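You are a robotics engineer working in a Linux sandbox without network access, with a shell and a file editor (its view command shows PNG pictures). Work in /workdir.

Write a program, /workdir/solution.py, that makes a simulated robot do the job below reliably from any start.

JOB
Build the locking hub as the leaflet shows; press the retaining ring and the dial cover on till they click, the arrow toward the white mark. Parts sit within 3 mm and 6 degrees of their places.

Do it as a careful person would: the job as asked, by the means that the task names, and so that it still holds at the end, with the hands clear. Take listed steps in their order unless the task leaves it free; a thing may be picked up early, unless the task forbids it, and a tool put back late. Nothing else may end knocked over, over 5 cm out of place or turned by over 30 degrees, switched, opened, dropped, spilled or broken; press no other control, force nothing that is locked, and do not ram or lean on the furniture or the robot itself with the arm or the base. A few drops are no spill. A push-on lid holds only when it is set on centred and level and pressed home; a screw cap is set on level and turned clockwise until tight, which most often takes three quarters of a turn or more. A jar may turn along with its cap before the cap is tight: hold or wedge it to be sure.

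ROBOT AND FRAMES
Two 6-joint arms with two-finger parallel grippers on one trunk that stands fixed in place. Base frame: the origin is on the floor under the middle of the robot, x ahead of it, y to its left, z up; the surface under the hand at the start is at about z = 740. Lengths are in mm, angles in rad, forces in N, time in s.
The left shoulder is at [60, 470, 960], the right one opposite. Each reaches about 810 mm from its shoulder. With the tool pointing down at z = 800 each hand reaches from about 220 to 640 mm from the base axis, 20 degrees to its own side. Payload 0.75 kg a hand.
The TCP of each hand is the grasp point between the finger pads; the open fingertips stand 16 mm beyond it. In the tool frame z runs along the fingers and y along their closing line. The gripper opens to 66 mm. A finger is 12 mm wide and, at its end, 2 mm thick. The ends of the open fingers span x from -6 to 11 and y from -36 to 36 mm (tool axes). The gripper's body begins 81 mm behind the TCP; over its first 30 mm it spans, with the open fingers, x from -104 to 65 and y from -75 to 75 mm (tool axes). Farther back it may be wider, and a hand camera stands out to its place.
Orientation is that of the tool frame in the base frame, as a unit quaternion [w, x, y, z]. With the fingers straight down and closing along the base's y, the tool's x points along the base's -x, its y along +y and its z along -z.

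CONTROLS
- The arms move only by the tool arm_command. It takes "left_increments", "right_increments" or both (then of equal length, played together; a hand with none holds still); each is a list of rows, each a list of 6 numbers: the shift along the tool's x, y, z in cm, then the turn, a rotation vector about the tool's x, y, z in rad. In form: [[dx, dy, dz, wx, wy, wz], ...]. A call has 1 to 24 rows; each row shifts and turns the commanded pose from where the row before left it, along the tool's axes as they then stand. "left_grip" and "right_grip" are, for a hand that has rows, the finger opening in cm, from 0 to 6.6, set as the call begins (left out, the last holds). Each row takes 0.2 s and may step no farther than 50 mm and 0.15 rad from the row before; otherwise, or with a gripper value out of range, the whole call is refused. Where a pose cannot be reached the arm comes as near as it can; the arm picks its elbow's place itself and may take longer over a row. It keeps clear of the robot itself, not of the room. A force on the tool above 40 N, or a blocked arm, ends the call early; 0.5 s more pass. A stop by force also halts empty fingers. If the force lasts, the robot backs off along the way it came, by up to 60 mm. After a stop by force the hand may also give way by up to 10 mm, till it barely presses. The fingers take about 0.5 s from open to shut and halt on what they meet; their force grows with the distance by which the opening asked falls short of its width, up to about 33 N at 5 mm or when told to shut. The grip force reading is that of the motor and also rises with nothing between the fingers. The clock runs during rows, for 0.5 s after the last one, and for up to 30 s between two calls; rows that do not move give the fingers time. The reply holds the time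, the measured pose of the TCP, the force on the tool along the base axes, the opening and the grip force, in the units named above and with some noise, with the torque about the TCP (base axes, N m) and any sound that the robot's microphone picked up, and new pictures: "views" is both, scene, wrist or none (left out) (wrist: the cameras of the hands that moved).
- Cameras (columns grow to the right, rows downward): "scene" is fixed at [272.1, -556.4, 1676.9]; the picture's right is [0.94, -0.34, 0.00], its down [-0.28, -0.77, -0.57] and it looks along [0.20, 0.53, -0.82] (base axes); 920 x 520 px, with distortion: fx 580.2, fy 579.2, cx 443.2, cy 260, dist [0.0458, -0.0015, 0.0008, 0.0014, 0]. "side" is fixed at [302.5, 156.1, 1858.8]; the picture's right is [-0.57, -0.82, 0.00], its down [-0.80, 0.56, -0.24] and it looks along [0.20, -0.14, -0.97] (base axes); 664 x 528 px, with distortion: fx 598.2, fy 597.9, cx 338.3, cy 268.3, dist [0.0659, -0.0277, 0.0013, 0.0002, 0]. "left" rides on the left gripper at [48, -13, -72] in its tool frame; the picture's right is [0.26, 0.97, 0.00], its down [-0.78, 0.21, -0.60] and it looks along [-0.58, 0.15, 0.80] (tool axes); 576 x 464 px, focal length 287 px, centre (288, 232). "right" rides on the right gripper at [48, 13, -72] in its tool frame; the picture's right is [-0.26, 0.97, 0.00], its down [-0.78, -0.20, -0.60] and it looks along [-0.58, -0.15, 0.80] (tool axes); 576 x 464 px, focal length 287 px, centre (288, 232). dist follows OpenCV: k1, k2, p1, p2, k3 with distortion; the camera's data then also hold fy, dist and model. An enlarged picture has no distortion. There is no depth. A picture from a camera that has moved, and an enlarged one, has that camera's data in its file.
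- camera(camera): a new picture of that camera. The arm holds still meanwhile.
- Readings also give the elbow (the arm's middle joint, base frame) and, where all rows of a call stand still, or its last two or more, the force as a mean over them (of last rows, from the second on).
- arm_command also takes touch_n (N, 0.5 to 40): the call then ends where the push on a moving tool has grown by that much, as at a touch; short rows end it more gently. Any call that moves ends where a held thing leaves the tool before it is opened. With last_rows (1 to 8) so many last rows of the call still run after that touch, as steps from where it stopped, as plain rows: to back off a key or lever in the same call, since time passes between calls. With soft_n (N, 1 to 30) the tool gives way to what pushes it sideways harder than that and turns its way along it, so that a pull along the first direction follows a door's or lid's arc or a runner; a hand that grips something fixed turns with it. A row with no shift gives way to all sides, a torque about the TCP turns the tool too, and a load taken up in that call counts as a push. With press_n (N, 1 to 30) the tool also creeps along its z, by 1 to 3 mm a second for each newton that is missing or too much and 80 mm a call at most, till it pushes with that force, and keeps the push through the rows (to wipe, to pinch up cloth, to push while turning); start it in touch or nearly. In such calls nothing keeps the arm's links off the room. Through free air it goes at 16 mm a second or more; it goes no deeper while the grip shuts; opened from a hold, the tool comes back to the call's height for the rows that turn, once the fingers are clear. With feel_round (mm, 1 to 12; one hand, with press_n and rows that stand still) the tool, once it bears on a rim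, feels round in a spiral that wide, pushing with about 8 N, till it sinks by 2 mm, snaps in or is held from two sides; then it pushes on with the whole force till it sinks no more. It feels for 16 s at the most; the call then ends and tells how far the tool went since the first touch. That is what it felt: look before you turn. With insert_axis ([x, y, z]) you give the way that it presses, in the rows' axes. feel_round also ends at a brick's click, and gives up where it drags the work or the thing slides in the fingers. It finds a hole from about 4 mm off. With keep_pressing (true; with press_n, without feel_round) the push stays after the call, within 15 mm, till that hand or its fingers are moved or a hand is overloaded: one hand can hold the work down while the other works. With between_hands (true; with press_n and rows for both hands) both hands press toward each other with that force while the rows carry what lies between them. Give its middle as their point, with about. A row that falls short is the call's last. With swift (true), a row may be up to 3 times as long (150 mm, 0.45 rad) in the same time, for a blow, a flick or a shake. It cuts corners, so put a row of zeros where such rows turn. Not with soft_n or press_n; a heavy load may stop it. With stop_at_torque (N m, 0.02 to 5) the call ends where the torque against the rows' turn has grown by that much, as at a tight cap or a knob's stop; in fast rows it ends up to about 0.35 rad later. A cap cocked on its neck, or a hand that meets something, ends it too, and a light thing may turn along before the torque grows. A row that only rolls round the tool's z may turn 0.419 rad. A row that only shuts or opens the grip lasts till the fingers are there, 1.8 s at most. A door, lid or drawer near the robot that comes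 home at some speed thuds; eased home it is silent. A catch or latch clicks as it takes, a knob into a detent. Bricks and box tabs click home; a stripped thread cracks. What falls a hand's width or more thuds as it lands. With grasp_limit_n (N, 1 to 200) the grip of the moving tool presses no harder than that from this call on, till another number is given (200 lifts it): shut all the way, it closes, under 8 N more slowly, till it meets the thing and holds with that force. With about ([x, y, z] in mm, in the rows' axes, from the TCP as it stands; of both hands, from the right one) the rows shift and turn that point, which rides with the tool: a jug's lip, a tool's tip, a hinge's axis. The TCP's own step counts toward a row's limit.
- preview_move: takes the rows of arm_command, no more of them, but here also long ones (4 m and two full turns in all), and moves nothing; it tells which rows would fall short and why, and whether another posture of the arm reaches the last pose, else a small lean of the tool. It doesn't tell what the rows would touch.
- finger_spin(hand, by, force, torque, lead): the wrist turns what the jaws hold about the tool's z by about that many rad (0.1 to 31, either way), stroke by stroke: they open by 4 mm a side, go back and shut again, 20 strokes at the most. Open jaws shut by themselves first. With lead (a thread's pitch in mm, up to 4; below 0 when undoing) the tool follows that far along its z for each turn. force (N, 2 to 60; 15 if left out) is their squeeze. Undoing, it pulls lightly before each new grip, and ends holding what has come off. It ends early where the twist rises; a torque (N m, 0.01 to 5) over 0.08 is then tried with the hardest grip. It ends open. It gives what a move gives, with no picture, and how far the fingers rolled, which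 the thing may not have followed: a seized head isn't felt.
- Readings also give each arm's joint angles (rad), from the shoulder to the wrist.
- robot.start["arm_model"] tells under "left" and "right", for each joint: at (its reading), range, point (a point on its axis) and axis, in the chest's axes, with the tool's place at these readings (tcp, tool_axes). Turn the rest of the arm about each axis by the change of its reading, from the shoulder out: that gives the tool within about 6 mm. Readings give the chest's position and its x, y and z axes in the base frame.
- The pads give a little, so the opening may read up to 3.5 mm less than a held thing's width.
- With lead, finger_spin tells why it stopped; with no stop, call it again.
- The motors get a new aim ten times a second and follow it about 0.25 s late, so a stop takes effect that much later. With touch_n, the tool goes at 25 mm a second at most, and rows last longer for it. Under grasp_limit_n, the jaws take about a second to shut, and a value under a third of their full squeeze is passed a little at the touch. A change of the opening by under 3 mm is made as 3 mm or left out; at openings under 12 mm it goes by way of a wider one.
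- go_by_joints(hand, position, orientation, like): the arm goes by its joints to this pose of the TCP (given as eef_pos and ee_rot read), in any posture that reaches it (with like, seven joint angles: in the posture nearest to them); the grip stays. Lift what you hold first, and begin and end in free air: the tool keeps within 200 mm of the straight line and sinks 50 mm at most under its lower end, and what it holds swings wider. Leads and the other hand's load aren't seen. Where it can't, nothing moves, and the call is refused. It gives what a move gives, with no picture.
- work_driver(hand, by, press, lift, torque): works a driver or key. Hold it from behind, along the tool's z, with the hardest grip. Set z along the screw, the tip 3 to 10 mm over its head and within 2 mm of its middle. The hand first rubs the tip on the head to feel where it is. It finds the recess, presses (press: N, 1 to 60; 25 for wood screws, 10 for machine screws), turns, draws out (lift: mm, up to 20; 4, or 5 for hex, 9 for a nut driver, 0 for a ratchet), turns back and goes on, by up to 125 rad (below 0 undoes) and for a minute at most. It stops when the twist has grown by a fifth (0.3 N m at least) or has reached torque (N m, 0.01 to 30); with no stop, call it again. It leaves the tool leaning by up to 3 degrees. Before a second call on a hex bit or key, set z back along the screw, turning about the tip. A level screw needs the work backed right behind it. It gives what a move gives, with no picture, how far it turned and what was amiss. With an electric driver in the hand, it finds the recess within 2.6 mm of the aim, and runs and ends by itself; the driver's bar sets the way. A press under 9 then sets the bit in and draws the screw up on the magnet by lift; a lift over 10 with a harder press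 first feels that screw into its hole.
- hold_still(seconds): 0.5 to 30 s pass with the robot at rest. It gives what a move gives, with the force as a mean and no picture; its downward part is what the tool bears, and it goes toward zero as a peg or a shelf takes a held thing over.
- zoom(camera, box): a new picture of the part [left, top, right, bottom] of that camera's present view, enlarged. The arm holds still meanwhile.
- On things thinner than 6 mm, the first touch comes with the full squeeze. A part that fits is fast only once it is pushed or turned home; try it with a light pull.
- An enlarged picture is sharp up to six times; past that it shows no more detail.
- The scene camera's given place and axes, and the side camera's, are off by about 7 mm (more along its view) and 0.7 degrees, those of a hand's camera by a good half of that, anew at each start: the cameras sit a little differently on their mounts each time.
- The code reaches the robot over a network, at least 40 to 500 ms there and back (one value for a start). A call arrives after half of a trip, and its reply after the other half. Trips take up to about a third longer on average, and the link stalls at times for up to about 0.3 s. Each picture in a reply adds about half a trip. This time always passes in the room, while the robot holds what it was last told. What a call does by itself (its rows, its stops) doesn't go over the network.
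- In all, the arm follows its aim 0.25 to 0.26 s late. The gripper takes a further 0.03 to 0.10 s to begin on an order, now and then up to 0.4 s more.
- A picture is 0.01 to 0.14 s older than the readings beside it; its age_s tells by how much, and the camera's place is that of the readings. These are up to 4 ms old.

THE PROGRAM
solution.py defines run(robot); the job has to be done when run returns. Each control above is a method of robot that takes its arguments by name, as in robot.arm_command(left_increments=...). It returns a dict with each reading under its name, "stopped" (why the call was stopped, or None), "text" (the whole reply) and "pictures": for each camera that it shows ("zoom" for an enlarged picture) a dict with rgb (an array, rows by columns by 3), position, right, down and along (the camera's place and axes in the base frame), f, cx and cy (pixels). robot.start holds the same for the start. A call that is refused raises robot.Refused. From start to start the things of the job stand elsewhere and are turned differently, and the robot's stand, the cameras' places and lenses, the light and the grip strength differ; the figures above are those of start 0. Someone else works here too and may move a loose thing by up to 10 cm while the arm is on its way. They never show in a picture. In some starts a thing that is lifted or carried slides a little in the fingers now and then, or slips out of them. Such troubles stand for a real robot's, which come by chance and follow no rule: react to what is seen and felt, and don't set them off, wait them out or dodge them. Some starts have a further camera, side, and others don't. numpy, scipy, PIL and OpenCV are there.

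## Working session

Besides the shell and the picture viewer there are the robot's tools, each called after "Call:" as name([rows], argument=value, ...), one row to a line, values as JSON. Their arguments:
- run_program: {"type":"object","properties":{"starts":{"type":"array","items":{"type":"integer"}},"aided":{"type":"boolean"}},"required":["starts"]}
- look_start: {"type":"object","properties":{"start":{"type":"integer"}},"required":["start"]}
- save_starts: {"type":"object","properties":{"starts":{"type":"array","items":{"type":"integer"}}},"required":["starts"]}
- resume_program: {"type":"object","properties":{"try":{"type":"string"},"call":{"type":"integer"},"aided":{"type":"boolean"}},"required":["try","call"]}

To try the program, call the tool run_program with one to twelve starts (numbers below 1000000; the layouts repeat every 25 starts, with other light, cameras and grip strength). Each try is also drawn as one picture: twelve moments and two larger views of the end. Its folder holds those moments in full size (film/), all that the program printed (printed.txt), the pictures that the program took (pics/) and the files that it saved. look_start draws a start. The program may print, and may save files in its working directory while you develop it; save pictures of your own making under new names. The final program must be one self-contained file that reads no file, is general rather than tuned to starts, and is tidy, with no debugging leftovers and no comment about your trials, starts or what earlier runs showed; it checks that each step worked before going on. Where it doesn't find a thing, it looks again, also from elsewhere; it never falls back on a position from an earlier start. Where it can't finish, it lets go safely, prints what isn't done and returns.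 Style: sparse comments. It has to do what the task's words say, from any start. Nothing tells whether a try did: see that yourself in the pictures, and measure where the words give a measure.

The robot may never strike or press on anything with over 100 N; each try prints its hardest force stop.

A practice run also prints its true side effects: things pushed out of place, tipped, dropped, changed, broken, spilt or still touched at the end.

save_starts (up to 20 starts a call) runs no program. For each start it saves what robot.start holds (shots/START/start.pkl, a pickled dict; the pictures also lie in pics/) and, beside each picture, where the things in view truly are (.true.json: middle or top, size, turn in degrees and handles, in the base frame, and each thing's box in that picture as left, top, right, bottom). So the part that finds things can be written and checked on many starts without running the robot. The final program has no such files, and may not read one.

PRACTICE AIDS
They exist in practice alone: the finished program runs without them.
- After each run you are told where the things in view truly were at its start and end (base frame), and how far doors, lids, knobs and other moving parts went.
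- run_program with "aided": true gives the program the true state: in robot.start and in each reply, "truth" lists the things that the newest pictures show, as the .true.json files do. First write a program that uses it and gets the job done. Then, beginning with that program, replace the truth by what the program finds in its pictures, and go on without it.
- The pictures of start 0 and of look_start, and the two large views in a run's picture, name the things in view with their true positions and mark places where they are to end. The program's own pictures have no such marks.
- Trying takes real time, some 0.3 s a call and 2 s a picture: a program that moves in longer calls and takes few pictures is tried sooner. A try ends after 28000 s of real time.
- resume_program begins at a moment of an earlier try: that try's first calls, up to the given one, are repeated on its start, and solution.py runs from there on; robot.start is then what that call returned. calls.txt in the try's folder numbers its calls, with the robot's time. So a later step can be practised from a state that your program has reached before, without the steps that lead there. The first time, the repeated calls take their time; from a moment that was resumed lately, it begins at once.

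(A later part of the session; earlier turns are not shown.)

```bash
cd /workdir/dev; cat src/p2.py src/p3.py
```

```text
def circle(radius, z, at=(0, 0)):
    a = np.linspace(0, 2 * np.pi, int(8 + 2 * round(radius / 5) * 5), endpoint=False)
    c, s = np.cos(a), np.sin(a)
    return np.c_[at[0] + radius * c, at[1] + radius * s, z + 0 * a, -s, c, 0 * a, 0 * a]


def stroke(a, b, count):
    along = np.subtract(b, a)
    t = np.linspace(0, 1, count + 2)[1:-1, None]
    return np.c_[a + t * along, np.tile(along / norm(along), (count, 1)), 0 * t]


def polyline(corners, z, count):
    return np.vstack([stroke((*a, z), (*b, z), count) for a, b in zip(corners, corners[1:])])


def toothed(root, tip, width, count, phase=0.0):
    h = width / 2
    foot, edge = np.sqrt(root ** 2 - h ** 2), np.arcsin(h / root)
    a = np.linspace(edge, 2 * np.pi / count - edge, 2 + 36 // count)[1:-1]
    tooth = np.vstack([polyline([(foot, -h), (tip, -h), (tip, h), (foot, h)], 0, 3),
                       np.c_[root * np.cos(a), root * np.sin(a), 0 * a, -np.sin(a), np.cos(a), 0 * a, 0 * a]])
    turns = [spin(phase + 2 * np.pi * k / count) for k in range(count)]
    return np.vstack([np.c_[apply(m, tooth[:, :3]), apply(m, tooth[:, 3:6]), tooth[:, 6]] for m in turns])


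def bevelled(wall, size):
    """The top edge of a wall with a chamfer; the size is below zero for the wall of a hole."""
    outward = np.cross(wall[:, 3:6], UP)
    return np.c_[wall[:, :3] - size * outward, wall[:, 3:6] * np.sign(size), np.full(len(wall), abs(size))]


def around(radius, count, phase=0.0):
    return [(radius * np.cos(a), radius * np.sin(a)) for a in phase + np.arange(count) * 2 * np.pi / count]


# Colours beside that of the table: log(red / green) and log(blue / green), and how much these vary.
GREY = (-0.12, 0.2), (0.07, 0.09)
BRASS = (0.03, -0.15), (0.25, 0.45)
GREEN = (-0.6, -0.24), (0.25, 0.2)
YELLOW = (0, -0.75), (0.12, 0.3)
RED = (1, 0.15), (0.4, 0.25)


class Shape:
    """Edges (point, tangent, chamfer) and a body of upright tubes (x, y, inner, outer, bottom, top); z = 0 is the top face."""

    def __init__(self, edges, tubes, period=0.0, tint=GREY):
        self.edges = np.vstack(edges)
        self.tubes = np.array(tubes, float)
        self.period, self.tint = period, np.array(tint)
        self.height = -self.tubes[:, 4].min()
        self.radius = (norm(self.tubes[:, :2], axis=1) + self.tubes[:, 3]).max()

    def hull(self, place, margin=0.0):
        """Points round the body."""
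        return apply(place, [(x, y, z) for x, y in around(self.radius + margin, 12) for z in (-self.height, self.tubes[:, 5].max())])

    def hides(self, place, points, eye, margin):
        """Which points lie behind the body, seen from the eye."""
        p, e = apply(inv(place), points)[:, None], apply(inv(place), eye)
        ray = e - p
        inner, outer, bottom, top = self.tubes[:, 2:].T
        first = np.maximum((bottom - margin - p[..., 2]) / ray[..., 2], 0)
        last = (top + margin - p[..., 2]) / ray[..., 2]
        start, run = p[..., :2] - self.tubes[:, :2], ray[..., :2]
        nearest = np.clip(-(start * run).sum(2) / (run * run).sum(2), first, last)
        a, b, c = (norm(start + t[..., None] * run, axis=2) for t in (first, last, nearest))
        return ((last > first) & (c < outer + margin) & (np.maximum(a, b) > inner - margin)).any(1)


def annulus(inner, outer, height, tint, inner_chamfer=0.1, outer_chamfer=0.1, foot=0.0):
    return Shape([bevelled(circle(outer, 0), outer_chamfer), bevelled(circle(inner, 0), -inner_chamfer),
                  circle(outer, foot + outer_chamfer - height), circle(inner, foot + inner_chamfer - height)],
                 [(0, 0, inner, outer, -height, 0)], tint=tint)


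STUDS = around(81.1, 8, 22.5 * DEG)
HUB = Shape([bevelled(circle(50, 0), 0.85), bevelled(toothed(37.9, 43.45, 13, 6, 30 * DEG), -0.85), circle(50, -32.2),
             bevelled(circle(12.7, 3.5), 1.1)], [(0, 0, 37.9, 50, -33, 0), (0, 0, 0, 12.7, -33, 3.5)], 60 * DEG)
STUD_EDGES = np.vstack([bevelled(circle(6.8, -23, at), 1.8) for at in STUDS])
STUDDED_HUB = Shape([HUB.edges, STUD_EDGES], [*HUB.tubes] + [(x, y, 0, 6.8, -56, -24) for x, y in STUDS], np.pi)
COVERED_HUB = Shape([STUD_EDGES, circle(50, -32.2), circle(96.6, -55.7)], STUDDED_HUB.tubes, np.pi)
WASHER = annulus(16.25, 27, 4, BRASS, 0.8)
GEAR = Shape([bevelled(toothed(22.25, 25.85, 5.1, 12), 0.7), bevelled(toothed(13.2, 15.9, 7.1, 6), -0.7)],
             [(0, 0, 13, 25.5, -26, 0)], 60 * DEG)
RING = annulus(13.1, 20, 5, BRASS, 0.8, 0.3)
RETURN_SPRING = annulus(29, 31.5, 14, GREEN, foot=0.8)
CLUTCH = Shape([bevelled(toothed(37.25, 42.5, 11.65, 6), 0.7), bevelled(toothed(22.75, 26.35, 6.5, 12), -0.7)],
               [(0, 0, 22.7, 37.3, -12, 0)] + [(x, y, 0, 6.2, -12, 0) for x, y in around(37.5, 6)], 60 * DEG)
CUP = Shape([bevelled(circle(31, 0), 0.5), circle(31, -15.2), bevelled(circle(11.9, 10.3), 1.5)],
            [(0, 0, 0, 31, -16, 0), (0, 0, 0, 11.9, 0, 9)])
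DIAL_SPRING = annulus(13, 15, 12, YELLOW, foot=0.6)
DIAL = Shape([polyline([(26.1, 6.2), (-26.1, 6.2), (-26.1, -6.2), (26.1, -6.2), (26.1, 6.2)], 18.1, 10),
              polyline([(8, 5), (8, -5), (22.5, 0), (8, 5)], 18.1, 7)], [(x, 0, 0, 6.4, 0, 18) for x in range(-21, 22, 7)], 2 * np.pi)
COVER = Shape([circle(46, 0), circle(50, -3), circle(50, -26.8), circle(27.7, 0.3), DIAL.edges],
              [(0, 0, 0, 50, -27, -3), (0, 0, 0, 46, -4, 0), (0, 0, 0, 27.3, 0, 3), (0, 0, 0, 37, -34, -27), *DIAL.tubes], np.pi, RED)
RAILS = Shape([bevelled(polyline([(-30, y - 4), (30, y - 4), (30, y + 4), (-30, y + 4), (-30, y - 4)], 0, 12), 0.8) for y in (-13, 13)],
              [(x, y, 0, 4, -10, 0) for x in range(-26, 27, 13) for y in (-13, 13)], np.pi)


def finger(side, width, depth):
    """Corners of a finger's section at a depth behind its tip, in the tool frame."""
    return [(x, side * (width / 2 + y), 16 - depth) for x in (-1.45 - 0.326 * depth, 8.1 + 0.2 * depth)
            for y in (0, 2 + 0.45 * depth)]


class View:
    """A picture with its camera; finds shapes in it by their edges."""

    def __init__(self, picture, correction=np.eye(4), table=None):
        self.image = picture['rgb'].astype(np.float32)
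        self.camera = pose(picture['position'])
        self.camera[:3, :3] = Rotation.from_matrix(np.c_[picture['right'], picture['down'], picture['along']]).as_matrix()
        self.camera = correction @ self.camera
        self.focal = np.array([picture['f'], picture.get('fy', picture['f'])])
        self.centre = np.array([picture['cx'], picture['cy']]) - 0.5
        self.distortion = picture.get('dist')
        self.clear = np.ones(self.image.shape[:2], np.uint8)
        self.table, self.cache = table, {}

    @property
    def eye(self):
        return self.camera[:3, 3]

    def project(self, points):
        c = (points - self.eye) @ self.camera[:3, :3]
        xy = np.clip(c[..., :2] / np.maximum(c[..., 2:], 1), -9, 9)
        if self.distortion is not None:
            r2 = np.minimum((xy ** 2).sum(-1, keepdims=True), 1.5)
            xy = xy * (1 + self.distortion[0] * r2 + self.distortion[1] * r2 ** 2)
        return xy * self.focal + self.centre

    def sample(self, image, pixels):
        pixels = pixels.astype(np.float32)
        return cv2.remap(image, pixels.reshape(len(pixels), -1, 2), None, cv2.INTER_LINEAR,
                         borderMode=cv2.BORDER_REPLICATE).reshape(pixels.shape[:-1] + image.shape[2:])

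    def open_at(self, pixels):
        size = np.array(self.clear.shape[::-1])
        inside = ((pixels > 2) & (pixels < size - 3)).all(-1)
        u, v = np.moveaxis(np.clip(pixels, 0, size - 1).astype(int), -1, 0)
        return inside & (self.clear[v, u] > 0)

    def box(self, points):
        """A box for an enlarged picture that holds the points."""
        size = np.array(self.clear.shape[::-1])
        pixels = np.clip(self.project(np.asarray(points)), 0, size)
        half = size / 2 * np.clip((np.ptp(pixels, axis=0) / size).max(), 0.17, 1)
        middle = np.clip((pixels.max(0) + pixels.min(0)) / 2, half, size - half)
        return [int(x) for x in (*(middle - half), *(middle + half))]

    def mask_fingers(self, hand, width):
        for side in (-1, 1):
            corners = self.project(apply(hand, finger(side, width, -1) + finger(side, width, 70)))
            hull = cv2.convexHull(corners.astype(np.int32))
            cv2.fillConvexPoly(self.clear, hull, 0)
            cv2.polylines(self.clear, [hull], True, 0, int(self.focal[0] / 40) + 1)

    def shown(self, shape, place, others=()):
        """The edges of a shape that are in sight."""
        points = apply(place, shape.edges[:, :3])
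        seen = self.open_at(self.project(points)) & ~shape.hides(place, points, self.eye, -0.25)
        for other, at in others:
            seen &= ~other.hides(at, points, self.eye, 0.8)
        return seen

    def trace(self, edges, place):
        """Where edges lie in the picture, their normals there, and how wide their chamfers show along these."""
        points, tangents = edges[:, :3], edges[:, 3:6]
        outward = np.cross(tangents, UP)
        pixels = self.project(apply(place, points))
        along = self.project(apply(place, points + 0.1 * tangents)) - pixels
        normals = along[:, ::-1] * [1, -1] / (norm(along, axis=1, keepdims=True) + 1e-9)
        foot = self.project(apply(place, points + edges[:, 6:] * (outward - UP))) - pixels
        facing = ((apply(inv(place), self.eye) - points) * (outward + UP)).sum(1) > 0
        return pixels, normals, (foot * normals).sum(1) * facing

    def scale(self, place):
        return self.focal[0] / norm(place[:3, 3] - self.eye)

    def blurred(self, sigma):
        octaves = round(3 * np.log2(max(sigma, 0.7) / 0.7)) / 3
        if octaves not in self.cache:
            self.cache[octaves] = cv2.GaussianBlur(self.image, (0, 0), 0.7 * 2 ** octaves)
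        return self.cache[octaves]

    def likeness(self, shape, colours):
        return np.exp(-(((chroma(colours) - self.table - shape.tint[0]) / shape.tint[1]) ** 2).sum(-1) / 2)

    def colours(self, place, points):
        """The colours at those points that are in the picture."""
        pixels = self.project(apply(place, points))
        return self.sample(self.blurred(0.7), pixels)[self.open_at(pixels)]

    def has_colour(self, shape, place):
        likeness = self.likeness(shape, self.colours(place, circle(shape.tubes[0, 2:4].mean(), 0)[:, :3]))
        return likeness.sum() > 0.12 * len(likeness)

    def is_board(self, colours):
        red, blue = np.moveaxis(chroma(colours) - self.table, -1, 0)
        return (red < -0.3) & (blue > 0.5) & (colours[..., 2] > 30)

    def bare_share(self, shape, place):
        """How much of what lies close round a shape is table or parts board."""
        points = np.vstack([circle(shape.radius + gap, -shape.height)[:, :3] for gap in (6, 13)])
        colours = self.colours(place, points[~shape.hides(place, apply(place, points), self.eye, 2)])
        return ((abs(chroma(colours) - self.table).max(-1) < 0.16) | self.is_board(colours)).sum() / (len(colours) + 1)

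    def score(self, shape, place, others=()):
        """From 0 to 1: how well the picture's edges follow those of the shape."""
        edges = shape.edges[self.shown(shape, place, others)]
        if len(edges) < min(0.15 * len(shape.edges), 30):
            return 0.0
        pixels, normals, band = self.trace(edges, place)
        pixels = np.stack([pixels, pixels + band[:, None] * normals], 1)
        step = max(1.0, 0.35 * self.scale(place))
        image = self.blurred(step * 0.8)
        across, along = (((self.sample(image, pixels + step * d) - self.sample(image, pixels - step * d)) ** 2).sum(2)
                         for d in (normals[:, None], normals[:, None, ::-1] * [1, -1]))
        merit = (across - along) / (across + along + 12 ** 2)
        return merit[np.arange(len(edges)), (across + along).argmax(1)].sum() / (len(edges) + 8)

    def nearest_edges(self, pixels, normals, band, reach):
        """Along each normal, where the clearest edge near the expected one is, and how clear it is."""
        offsets = band[:, None] / 2 + (reach + abs(band[:, None]) / 2) * np.linspace(-1, 1, 41)
        line = pixels[:, None] + offsets[..., None] * normals[:, None]
        sigma = max(reach / 7, 0.7)
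        slope = norm(np.gradient(self.sample(self.blurred(sigma), line), axis=1), axis=2)
        slope *= self.open_at(line) * sigma / (offsets[:, 1:2] - offsets[:, :1])
        beyond = np.maximum(abs(offsets - band[:, None] / 2) - abs(band[:, None]) / 2, 0)
        crest = np.pad((slope[:, 1:-1] >= slope[:, 2:]) & (slope[:, 1:-1] > slope[:, :-2]), ((0, 0), (1, 1)))
        best = np.arange(len(line)), (crest * slope * np.exp(-(beyond / reach) ** 2)).argmax(1)
        return line[best], np.minimum((crest * slope)[best] / 6, 1)

    def refine(self, shape, place, spread, ranges, others=(), prior=None):
        """Draws the shape onto the nearest edges. spread: how far position (x, y, z), tilt (x, y) and turn may be off."""
        prior = place if prior is None else prior
        spread = np.array(spread, float)
        for reach in ranges:
            edges = shape.edges[self.shown(shape, place, others)]
            if len(edges) < 12:
                break
            scale = self.scale(place)
            reach = max(reach * scale, 1.5)
            pixels, normals, band = self.trace(edges, place)
            targets, weight = self.nearest_edges(pixels, normals, band, reach)
            soft = max(reach / 6, 0.12 * scale, 0.3)

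            def misfit(m):
                return ((targets - self.project(apply(m, edges[:, :3]))) * normals).sum(1) / soft

            for _ in range(3):
                r = misfit(place)
                jacobian = np.array([(misfit(stepped(place, d)) - r) / 1e-3 for d in np.eye(6) * 1e-3]).T * spread
                r = off_bevel(r, band / soft, max(reach / 3, 1.5) / soft)
                w = weight / (1 + (r / 2) ** 2) / 6
                off = np.r_[place[:3, 3] - prior[:3, 3], rotvec(place @ inv(prior))] / np.maximum(spread, 1e-9)
                step = np.linalg.solve(jacobian.T * w @ jacobian + np.eye(6), jacobian.T * w @ r + off * (spread > 0))
                place = stepped(place, -step * spread)
        return place

    def locate(self, shape, guess, reach, spread, others=(), turn=None, heights=(0,)):
        """The best place of a shape near a guess, and its score."""
        best = 0.0, guess
        spread = (*spread[:3], spread[3], spread[3], 0.1 * (shape.period > 0))
        for cell in np.unique(np.maximum((0.7, 1.5), max(0.8 / self.scale(guess), reach / 70))):
            for height in heights:
                for place in self.search(shape, raised(guess, height), reach, cell, others, turn):
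                    place = self.refine(shape, place, spread, (3.5 * cell, 2.5 * cell, 1.7 * cell), others)
                    if self.score(shape, place, others) > max(best[0] - 0.25, 0.15):
                        place = self.refine(shape, place, spread, (1.5, 1, 0.7, 0.5, 0.4), others)
                        best = max(best, (self.score(shape, place, others), place), key=lambda found: found[0])
                if best[0] > 0.7:
                    return best
        return best

    def plan(self, centre, reach, cell):
        """The picture as seen from above on the level plane through a centre, and where it is known."""
        x, y = (np.arange(-int(r / cell), int(r / cell) + 1) * cell for r in reach)
        pixels = self.project(centre + np.stack(np.broadcast_arrays(x[:, None], y, 0), -1))
        image = self.blurred(0.4 * cell * self.scale(pose(centre)))
        return self.sample(image, pixels), self.open_at(pixels)

    def scan(self, shape, centre, reach, cell=1.5):
        """Places in a wide level field that have the round outline and the colour of a shape, the likeliest first."""
        image, known = self.plan(centre, np.add(reach, shape.radius), cell)
        span = np.arange(-int(shape.radius / cell) - 2, int(shape.radius / cell) + 3) * cell
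        z = span[:, None] + 1j * span
        walls = shape.tubes[0, 2:4]
        outline, face = (sum(np.exp(-((abs(z) - r) / cell) ** 2) for r in radii if r) for radii in (walls, [walls.mean()]))
        outline = outline / outline.sum() * np.exp(2j * np.angle(z))
        field = direction_field(image, known)
        fit = cv2.filter2D(field[..., 0], -1, outline.real) + cv2.filter2D(field[..., 1], -1, outline.imag)
        fit *= cv2.filter2D(cv2.dilate(self.likeness(shape, image) * known, np.ones((3, 3))), -1, face / face.sum())
        middle = (np.array(fit.shape) - 1) / 2
        return [(fit[peak], pose(centre + (*(cell * (peak - middle)), 0))) for peak in peaks(fit, 12, 21) if fit[peak] > 0.04]

    def search(self, shape, place, reach, cell, others=(), turn=None, keep=3):
        """The likeliest places of a shape within reach of a guess, shifted level and turned."""
        count = int(reach / cell)
        rim = int((shape.radius + 1.5 * shape.height) / cell) + 2
        image, known = self.plan(place[:3, 3], [(count + rim + 0.5) * cell] * 2, cell)
        field = direction_field(image, known)
        step = 2 * cell / shape.radius
        turn = shape.period / 2 if turn is None else min(turn, shape.period / 2)
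        best, angles = np.full((2 * count + 1,) * 2, -1.0), np.zeros((2 * count + 1,) * 2)
        for angle in np.arange(-int(turn / step), int(turn / step) + 1) * step:
            m = place @ spin(angle)
            edges = shape.edges[self.shown(shape, m, others)]
            a, b = (apply(m, edges[:, :3] + ahead * edges[:, 3:6]) - self.eye for ahead in (0, 0.1))
            a, b = ((v * (place[2, 3] - self.eye[2]) / v[:, 2:] + self.eye - place[:3, 3])[:, :2] for v in (a, b))
            total = np.zeros(best.shape, np.float32)
            cells = np.clip(np.round(a / cell).astype(int) + rim, 0, 2 * rim)
            for (i, j), twice in zip(cells, 2 * np.arctan2(*(b - a).T[::-1])):
                window = field[i:i + 2 * count + 1, j:j + 2 * count + 1]
                total -= window @ np.float32([np.cos(twice), np.sin(twice)])
            total /= len(edges) + 8
            angles[total > best], best = angle, np.maximum(best, total)
        return [pose(((i - count) * cell, (j - count) * cell, 0)) @ place @ spin(angles[i, j]) for i, j in peaks(best, keep)]


def chroma(colours):
    logs = np.log(colours + 8)
    return logs[..., ::2] - logs[..., 1:2]


def table_colour(picture):
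    image, known = View(picture).plan(np.array([500, -100, TABLE]), (220, 480), 5)
    return chroma(np.median(image[known & (image[..., 0] > 1.1 * image[..., 2]) & (image[..., 0] > 50)], axis=0))


def off_bevel(offset, band, blur):
    """Offsets from the nearer edge of a chamfer, or from its middle where the two blur into one."""
    nearer = np.where(abs(offset - band) < abs(offset), offset - band, offset)
    return np.where(abs(band) > blur, nearer, offset - band / 2)


def stepped(place, step):
    m = pose(turn=step[3:]) @ place
    m[:3, 3] = place[:3, 3] + step[:3]
    return m


def direction_field(image, known):
    """Per cell, the doubled angle of the colour gradient as a vector that is long at clear edges."""
    gx, gy = cv2.Sobel(image, -1, 0, 1) / 4, cv2.Sobel(image, -1, 1, 0) / 4
    xx, yy, xy = (gx * gx).sum(2), (gy * gy).sum(2), (gx * gy).sum(2)
    known = cv2.erode(known.astype(np.uint8), np.ones((3, 3)))
    return cv2.GaussianBlur(np.dstack([xx - yy, 2 * xy]) * (known / (xx + yy + 20 ** 2))[..., None], (0, 0), 0.8)


def peaks(values, keep, apart=5):
    i, j = np.nonzero(values >= cv2.dilate(values, np.ones((apart, apart))))
    return [(i[k], j[k]) for k in np.argsort(-values[i, j])[:keep]]


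FINGER_EDGES = Shape([np.vstack([stroke(finger(side, 66, 0)[k], finger(side, 66, 27)[k], 16) for k in (0, 3)]
                                + [stroke(finger(side, 66, 0)[0], finger(side, 66, 0)[2], 12)]) for side in (-1, 1)],
                     [(0, 0, 0, 0, -99, -99)])
BODY = [(x, y, z) for x in np.linspace(-104, 65, 7) for y in np.linspace(-75, 75, 7) for z in (-81, -111)]
BODY += [(56, y, -66) for y in (-24, 0, 24)]


def gripper_points(width):
    return np.array(BODY + [p for side in (-1, 1) for depth in (0, 5, 10, 20, 35, 50, 70) for p in finger(side, width, depth)])


class Hand(Arm):
    """An arm with its camera. The hand truly lies at the read tool pose times the sag, which is learnt from level things."""

    def __init__(self, robot, side):
        super().__init__(robot, side)
        self.sag = np.eye(4)
        self.lens = View(robot.start['pictures'][side], inv(self.tool))
        self.table = table_colour(robot.start['pictures'][side])
        self.mount = None
        self.held = None

    @property
    def at(self):
        return self.tool @ self.sag

    def correction(self):
        return self.at @ pose((0, 0, 0) if self.mount is None else self.mount) @ inv(self.tool)

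    def look(self, points=None):
        """A new view from the hand's camera, enlarged to the given points."""
        if points is None:
            picture = self.robot.camera(camera=self.side)['pictures'][self.side]
        else:
            picture = self.robot.zoom(camera=self.side, box=self.lens.box(apply(inv(self.correction() @ self.tool), points)))
            picture = picture['pictures']['zoom']
        if self.mount is None:
            self.calibrate(picture)
        view = View(picture, self.correction(), self.table)
        view.mask_fingers(self.at, self.width)
        return view

    def overlooks(self, place):
        """Whether the camera looks steeply enough onto a top face to measure it."""
        x, y, z = apply(inv(place) @ self.at, self.lens.eye)
        return z > 0.28 * np.hypot(x, y)

    def calibrate(self, picture):
        """Finds where the camera sits on its mount from the outline of the open fingers."""
        view = View(picture, inv(self.tool))
        view.image = np.dstack([3 * np.clip(view.image.max(2), 25, 75)] * 3)
        fits = [view.refine(FINGER_EDGES, pose(shift), (5, 5, 5, 0, 0, 0), (8, 6, 4, 3, 2, 1, 0.7, 0.7))
                for shift in [(0, 0, 0), (4, 0, 3), (-4, 0, -3), (0, 4, 0), (0, -4, 0)]]
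        best = max(fits, key=lambda m: view.score(FINGER_EDGES, m))
        if self.width > 65 and view.score(FINGER_EDGES, best) > 0.6:
            self.mount = -best[:3, 3]

    def level_by(self, place, view):
        """Takes a thing that was seen as truly level, corrects the sag, and returns its corrected place."""
        centre = pose(self.at[:3, 3])
        turn = centre @ pose(turn=np.cross(place[:3, 2], UP)) @ inv(centre)
        self.sag = inv(self.tool) @ turn @ self.at
        view.camera = turn @ view.camera
        return turn @ place

    def send(self, aims, **options):
        super().send(aims, **options)
        part, grip = self.held or (None, None)
        if part and self.width < part.span(inv(grip)) - 6:
            self.release(part.span(inv(grip)) + 4)
            part.place = None
            raise Again(f'the {part.name} is not in the fingers')

    def release(self, opening):
        (part, grip), self.held = self.held, None
        part.place = part.let_go = self.at @ grip
        self.grip(opening)

    def aimed(self, goal):
        return goal @ inv(self.sag)

    def move(self, *goals, **options):
        self.line(*[self.within_reach(self.aimed(goal)) for goal in goals], **options)

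    def offset(self, goal):
        return self.aimed(goal)[:3, 3] - self.tool[:3, 3]

    def descend(self, goal, gate=None, within=0.9, firm=6.0):
        """Steers down onto a goal, passing a gate height over it only when in line; tells whether nothing stopped it."""
        behind = 0
        for _ in range(50):
            error = self.offset(goal)
            height, off = -error[2], norm(error[:2])
            if height < (0.4 if gate else 1.5):
                return True
            down = np.clip(0.8 * height, 1.2, 3)
            if gate and off > within and gate - 0.5 < height < gate + 4:
                down, within = 0, within + 0.1
            self.steer(0.6 * error[:2] * (off > 0.4), down)
            behind = max(0, behind + down - (height + self.offset(goal)[2]) - 0.2)
            if self.reply['stopped'] or behind > 1 and self.force[2] > firm:
                break
        return False

    def rise(self, height):
        top = raised(self.at, height)
        self.move(raised(self.at, min(12, height / 2)), top, step=10)
        for _ in range(3):
            if self.offset(top)[2] > 12 and not self.reply['stopped']:
                self.move(top, step=10)
```

```bash
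cd /workdir/dev; cat src/p4.py
```

```text
LEANS = np.array([-44, -37, -29, -20, -10, 0, 8, 14, 19, 24, 29, 34, 39]) * DEG
FAR_LEANS = np.r_[LEANS, np.array([43, 47, 51, 55, 59, 63, 67]) * DEG]
ANY_WAY = np.arange(0, 360, 15) * DEG
ACROSS_RAILS = np.array([-10, 0, 10, 170, 180, 190]) * DEG
STAND = 175.0


class Part:
    """A part, how it is gripped, and the heights of its top face over the hub's rim as it goes in."""

    def __init__(self, name, shape, width, depth, entry, release, seat, ways=ANY_WAY, turns=ANY_WAY, handle=0.0,
                 length=None, push=None, clicks=False):
        self.name, self.shape, self.width, self.length, self.depth, self.handle = name, shape, width, length, depth, handle
        self.entry, self.release, self.seat, self.push, self.clicks = entry, release, seat, push, clicks
        self.ways, self.turns = ways, turns
        self.place, self.let_go, self.missed, self.doubted = None, None, [], []
        inner, outer = shape.tubes[0, 2:4]
        self.wall = outer - inner
        # A grasp is centred or straddles the wall; the clutch ring is too wide for the first kind.
        self.offsets = [0] * (width is not None) + [-(inner + outer) / 2, (inner + outer) / 2] * int(inner > 0 and depth < 8)

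    def straddles(self, grasp):
        return abs(grasp[:3, 3] @ grasp[:3, 1]) > 9

    def span(self, grasp):
        if self.straddles(grasp):
            return self.wall
        return self.length if self.length and abs(grasp[0, 1]) > 0.7 else self.width

    def opening(self, grasp):
        return min(66, self.span(grasp) + (14 if self.straddles(grasp) else 18))

    def grasp(self, way, lean, offset=0.0):
        """The hand's pose in the part's frame."""
        hand = pose(turn=(0, np.pi - lean, 0))
        face = apply(hand, [(x, 0, 16 - t) for t in np.arange(0, 20, 0.25)
                            for x in np.linspace(-1.45 - 0.326 * t, 8.1 + 0.2 * t, 20)])
        lowest = face[:, 2].min()
        middle = face[face[:, 2] < lowest + self.depth, 0].mean()
        return spin(way) @ pose((-middle, offset, self.handle - self.depth - lowest)) @ hand


def sixths(phase):
    return (np.arange(0, 360, 60) + phase) * DEG


def make_parts():
    return [
        Part('thrust washer', WASHER, 54, 4.0, entry=7.5, release=-3, seat=-30),
        Part('drive gear', GEAR, 51, 11, entry=29.5, release=5, seat=-3, ways=ANY_WAY[1::2], turns=sixths(30), push=36),
        Part('retaining ring', RING, 40, 4.4, entry=8.5, release=4.7, seat=2, push=31, clicks=True),
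        Part('return spring', RETURN_SPRING, 63, 6.5, entry=14, release=3, seat=-20.5),
        Part('clutch ring', CLUTCH, None, 6, entry=12, release=8.5, seat=-6.5, ways=sixths(0), turns=sixths(30), push=58),
        Part('cam cup', CUP, 24, 8, entry=16, release=10, seat=9, handle=10),
        Part('dial spring', DIAL_SPRING, 30, 7, entry=31, release=22, seat=20.3, push=26),
        Part('dial cover', COVER, 13, 10.5, entry=43, release=29.5, seat=27.3, ways=ANY_WAY[::6], turns=(0,), handle=18,
             length=54, push=0, clicks=True),
    ]


def clearance(points, posts):
    """The least distance from points to upright posts (x, y, radius, top)."""
    near = posts[norm(posts[:, :2] - points[:, :2].mean(0), axis=1) < posts[:, 2] + 200]
    beside = np.hypot(points[:, :1] - near[:, 0], points[:, 1:2] - near[:, 1]) - near[:, 2]
    above = points[:, 2:] - near[:, 3]
    return np.where(np.minimum(beside, above) > 0, np.hypot(beside, above), np.maximum(beside, above)).min(initial=99)


def strain(hand, goal):
    """A cost for the arm's posture at a pose and a little above it."""
    goal = hand.aimed(goal)
    _, shoulder, _, forearm, pitch, roll = hand.inverse(goal)
    bend = hand.inverse(raised(goal, 20))[2]
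    if shoulder > -0.165 or bend < 0.25 or not 0.1 < pitch < 2.1 or abs(forearm) > 2.3 or abs(roll) > 2.75:
        return 100
    lean = np.pi - tilt(goal)
    grazing = np.clip(lean - 0.5, 0, 0.25) * (goal[2, 0] < 0)
    near_limits = np.maximum([(shoulder + 0.27) / 0.025, (0.75 - bend) / 0.16, (0.45 - pitch) / 0.12], 0)
    return (np.r_[near_limits, grazing / 0.1, forearm, roll / 1.5, lean / 0.45] ** 2).sum()


class Planner:
    """Chooses grasps and paths among the things on the table."""

    def __init__(self, hands, parts):
        self.hands, self.parts = hands, parts
        self.hub = None
        self.board = np.zeros((0, 4))

    def posts(self, without=None):
        if self.hub is None:
            return np.array([(500, 0, 900, TABLE + 110)])
        x, y, z = self.hub[:3, 3]
        inside = without is not None and without.place is not None and norm((without.place - self.hub)[:2, 3]) < 40
        posts = [(x, y, 13 if inside else 50, z + 4), (x, y, 97, z - 55)] + [(x + u, y + v, 6, z) for u, v in around(44, 24)]
        posts += [(*apply(self.hub, (u, v, 0))[:2], 7, z - 23) for u, v in STUDS]
        posts += [(*apply(self.hub, (u, v, 0))[:2], 22, z - 76) for u in (-86, -60, 60, 86) for v in (-86, -60, 60, 86)]
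        for part in self.parts:
            if part is not without and part.place is not None:
                posts += [(*apply(part.place, (u, v, 0))[:2], r, part.place[2, 3] + top + r * np.sin(tilt(part.place)))
                          for u, v, _, r, _, top in part.shape.tubes]
        return np.vstack([posts, self.board])

    def cost(self, hand, goal, width, posts):
        cost = strain(hand, goal)
        if cost < 100:
            points = apply(goal, gripper_points(width))
            cost += (max(0, 9 - clearance(points, posts)) / 2.5) ** 2
            cost += (max(0, TABLE + 12 - points[:len(BODY), 2].min()) / 3) ** 2
            cost += (max(0, STAND - points[:, 0].min()) / 8) ** 2
        return cost

    def picks(self, hand, part, place, posts, leans, offsets):
        """The grasps of a part that a hand can take, with their costs."""
        found = []
        for base in (part.grasp(0, lean, offset) for lean in leans for offset in offsets):
            for way in part.ways:
                grasp = spin(way) @ base
                closing = (place @ grasp)[:3, 1]
                cost = self.cost(hand, place @ grasp, part.opening(grasp), posts) + (closing[2] / 0.15) ** 2
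                spare = part.straddles(grasp) and part.width is not None
                cost += 18 * spare + 2 * (part.span(grasp) == part.length)
                if place is part.place:
                    cost += 5 * sum((abs(closing @ missed) > 0.95) * 1.0 + (not spare) for missed in part.missed)
                if cost < 100:
                    found.append((cost, grasp))
        return sorted(found, key=lambda pick: pick[0])

    def best_turn(self, part, grasp):
        """The cost and the turn of the easiest way to set a grasped part in."""
        over = raised(self.hub, part.entry)
        return min((strain(self.hands['right'], over @ spin(turn) @ grasp), turn) for turn in part.turns)

    def direct(self, part, place, posts):
        best = 200.0, None
        for cost, grasp in self.picks(self.hands['right'], part, place, posts, LEANS, part.offsets[:1]):
            if cost < best[0]:
                best = min(best, (cost + self.best_turn(part, grasp)[0], grasp), key=lambda way: way[0])
        return best

    def free_spots(self, part, posts):
        spots = []
        for x in range(300, 640, 20):
            for y in range(-480, 200, 20):
                room = (np.hypot(posts[:, 0] - x, posts[:, 1] - y) - posts[:, 2]).min() - part.shape.radius
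                reach = [norm(hand.shoulder[:2] - (x, y)) for hand in self.hands.values()]
                if room > 15:
                    spots.append((max(0, 60 - room) / 10 + abs(reach[1] - 530) / 25 + max(0, 380 - x) / 50, max(0, reach[0] - 560) / 25, x, y))
        chosen = []
        for key in (lambda spot: spot[0] + spot[1], lambda spot: spot[0]):
            count = len(chosen) + 5
            for spot in sorted(spots, key=key):
                if len(chosen) < count and all(norm(np.subtract(spot[2:], other)) > 45 for other in chosen):
                    chosen.append(spot[2:])
        return chosen

    def plan(self, part):
        """The hand and grasp to take a part with, and a place to set it down at first if it can't go in from there."""
        posts = self.posts(part)
        cost, grasp = self.direct(part, part.place, posts)
        best = cost, self.hands['right'], grasp, None
        if cost < 9:
            return best[1:]
        if cost >= 100:
            best = 300, self.hands['left' if part.place[1, 3] > 0 else 'right'], None, None
        picks = [(cost, hand, grasp) for hand in self.hands.values()
                 for cost, grasp in self.picks(hand, part, part.place, posts, FAR_LEANS, part.offsets)[:8]]
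        period = np.diff(part.turns)[0] if len(part.turns) > 1 else 2 * np.pi
        for x, y in self.free_spots(part, posts):
            for turn in np.arange(0, period - 0.01, 15 * DEG):
                spot = pose((x, y, TABLE + part.shape.height), (0, 0, turn))
                onward = 3 + norm((spot - part.place)[:2, 3]) / 150 + self.direct(part, spot, posts)[0]
                for cost, hand, grasp in picks:
                    for again in part.turns:
                        if onward + cost < best[0]:
                            put = self.cost(hand, spot @ spin(again) @ grasp, part.opening(grasp), posts)
                            if max(onward, put) < 100 and onward + cost + put < best[0]:
                                best = onward + cost + put, hand, grasp, spot @ spin(again)
        return best[1:]

    def travel(self, hand, *goals):
        """Takes a hand over everything to the first goal and straight on through the others."""
        points = gripper_points(hand.width)
        part, grip = hand.held or (None, None)
        if part:
            points = np.vstack([points, part.shape.hull(grip)])
        posts = np.vstack([self.posts(part), (*hand.shoulder[:2], 2000, TABLE)])
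        goals = [hand.within_reach(hand.aimed(goal)) for goal in goals]
        for height in np.arange(min(hand.tool[2, 3], goals[0][2, 3]), 1060, 15):
            start, end = (hand.within_reach(raised(m, max(0, height - m[2, 3]))) for m in (hand.tool, goals[0]))
            a, b = hand.inverse(start), hand.inverse(end)
            count = int(max(abs(b - a)[:3].max() / 0.06, abs(b - a).sum() / 0.14)) + 1
            across = [a + (b - a) * i / count for i in range(count + 1)]
            if min(clearance(apply(hand.forward(q)[0], points), posts) for q in across) > 18:
                break
        path = hand.straight(hand.tool, start) + across[1:]
        hand.follow(path + [q for m, n in zip([end] + goals, goals) for q in hand.straight(m, n, 20)])
        if hand.reply['stopped']:
            raise Again('the arm was stopped on its way')
```

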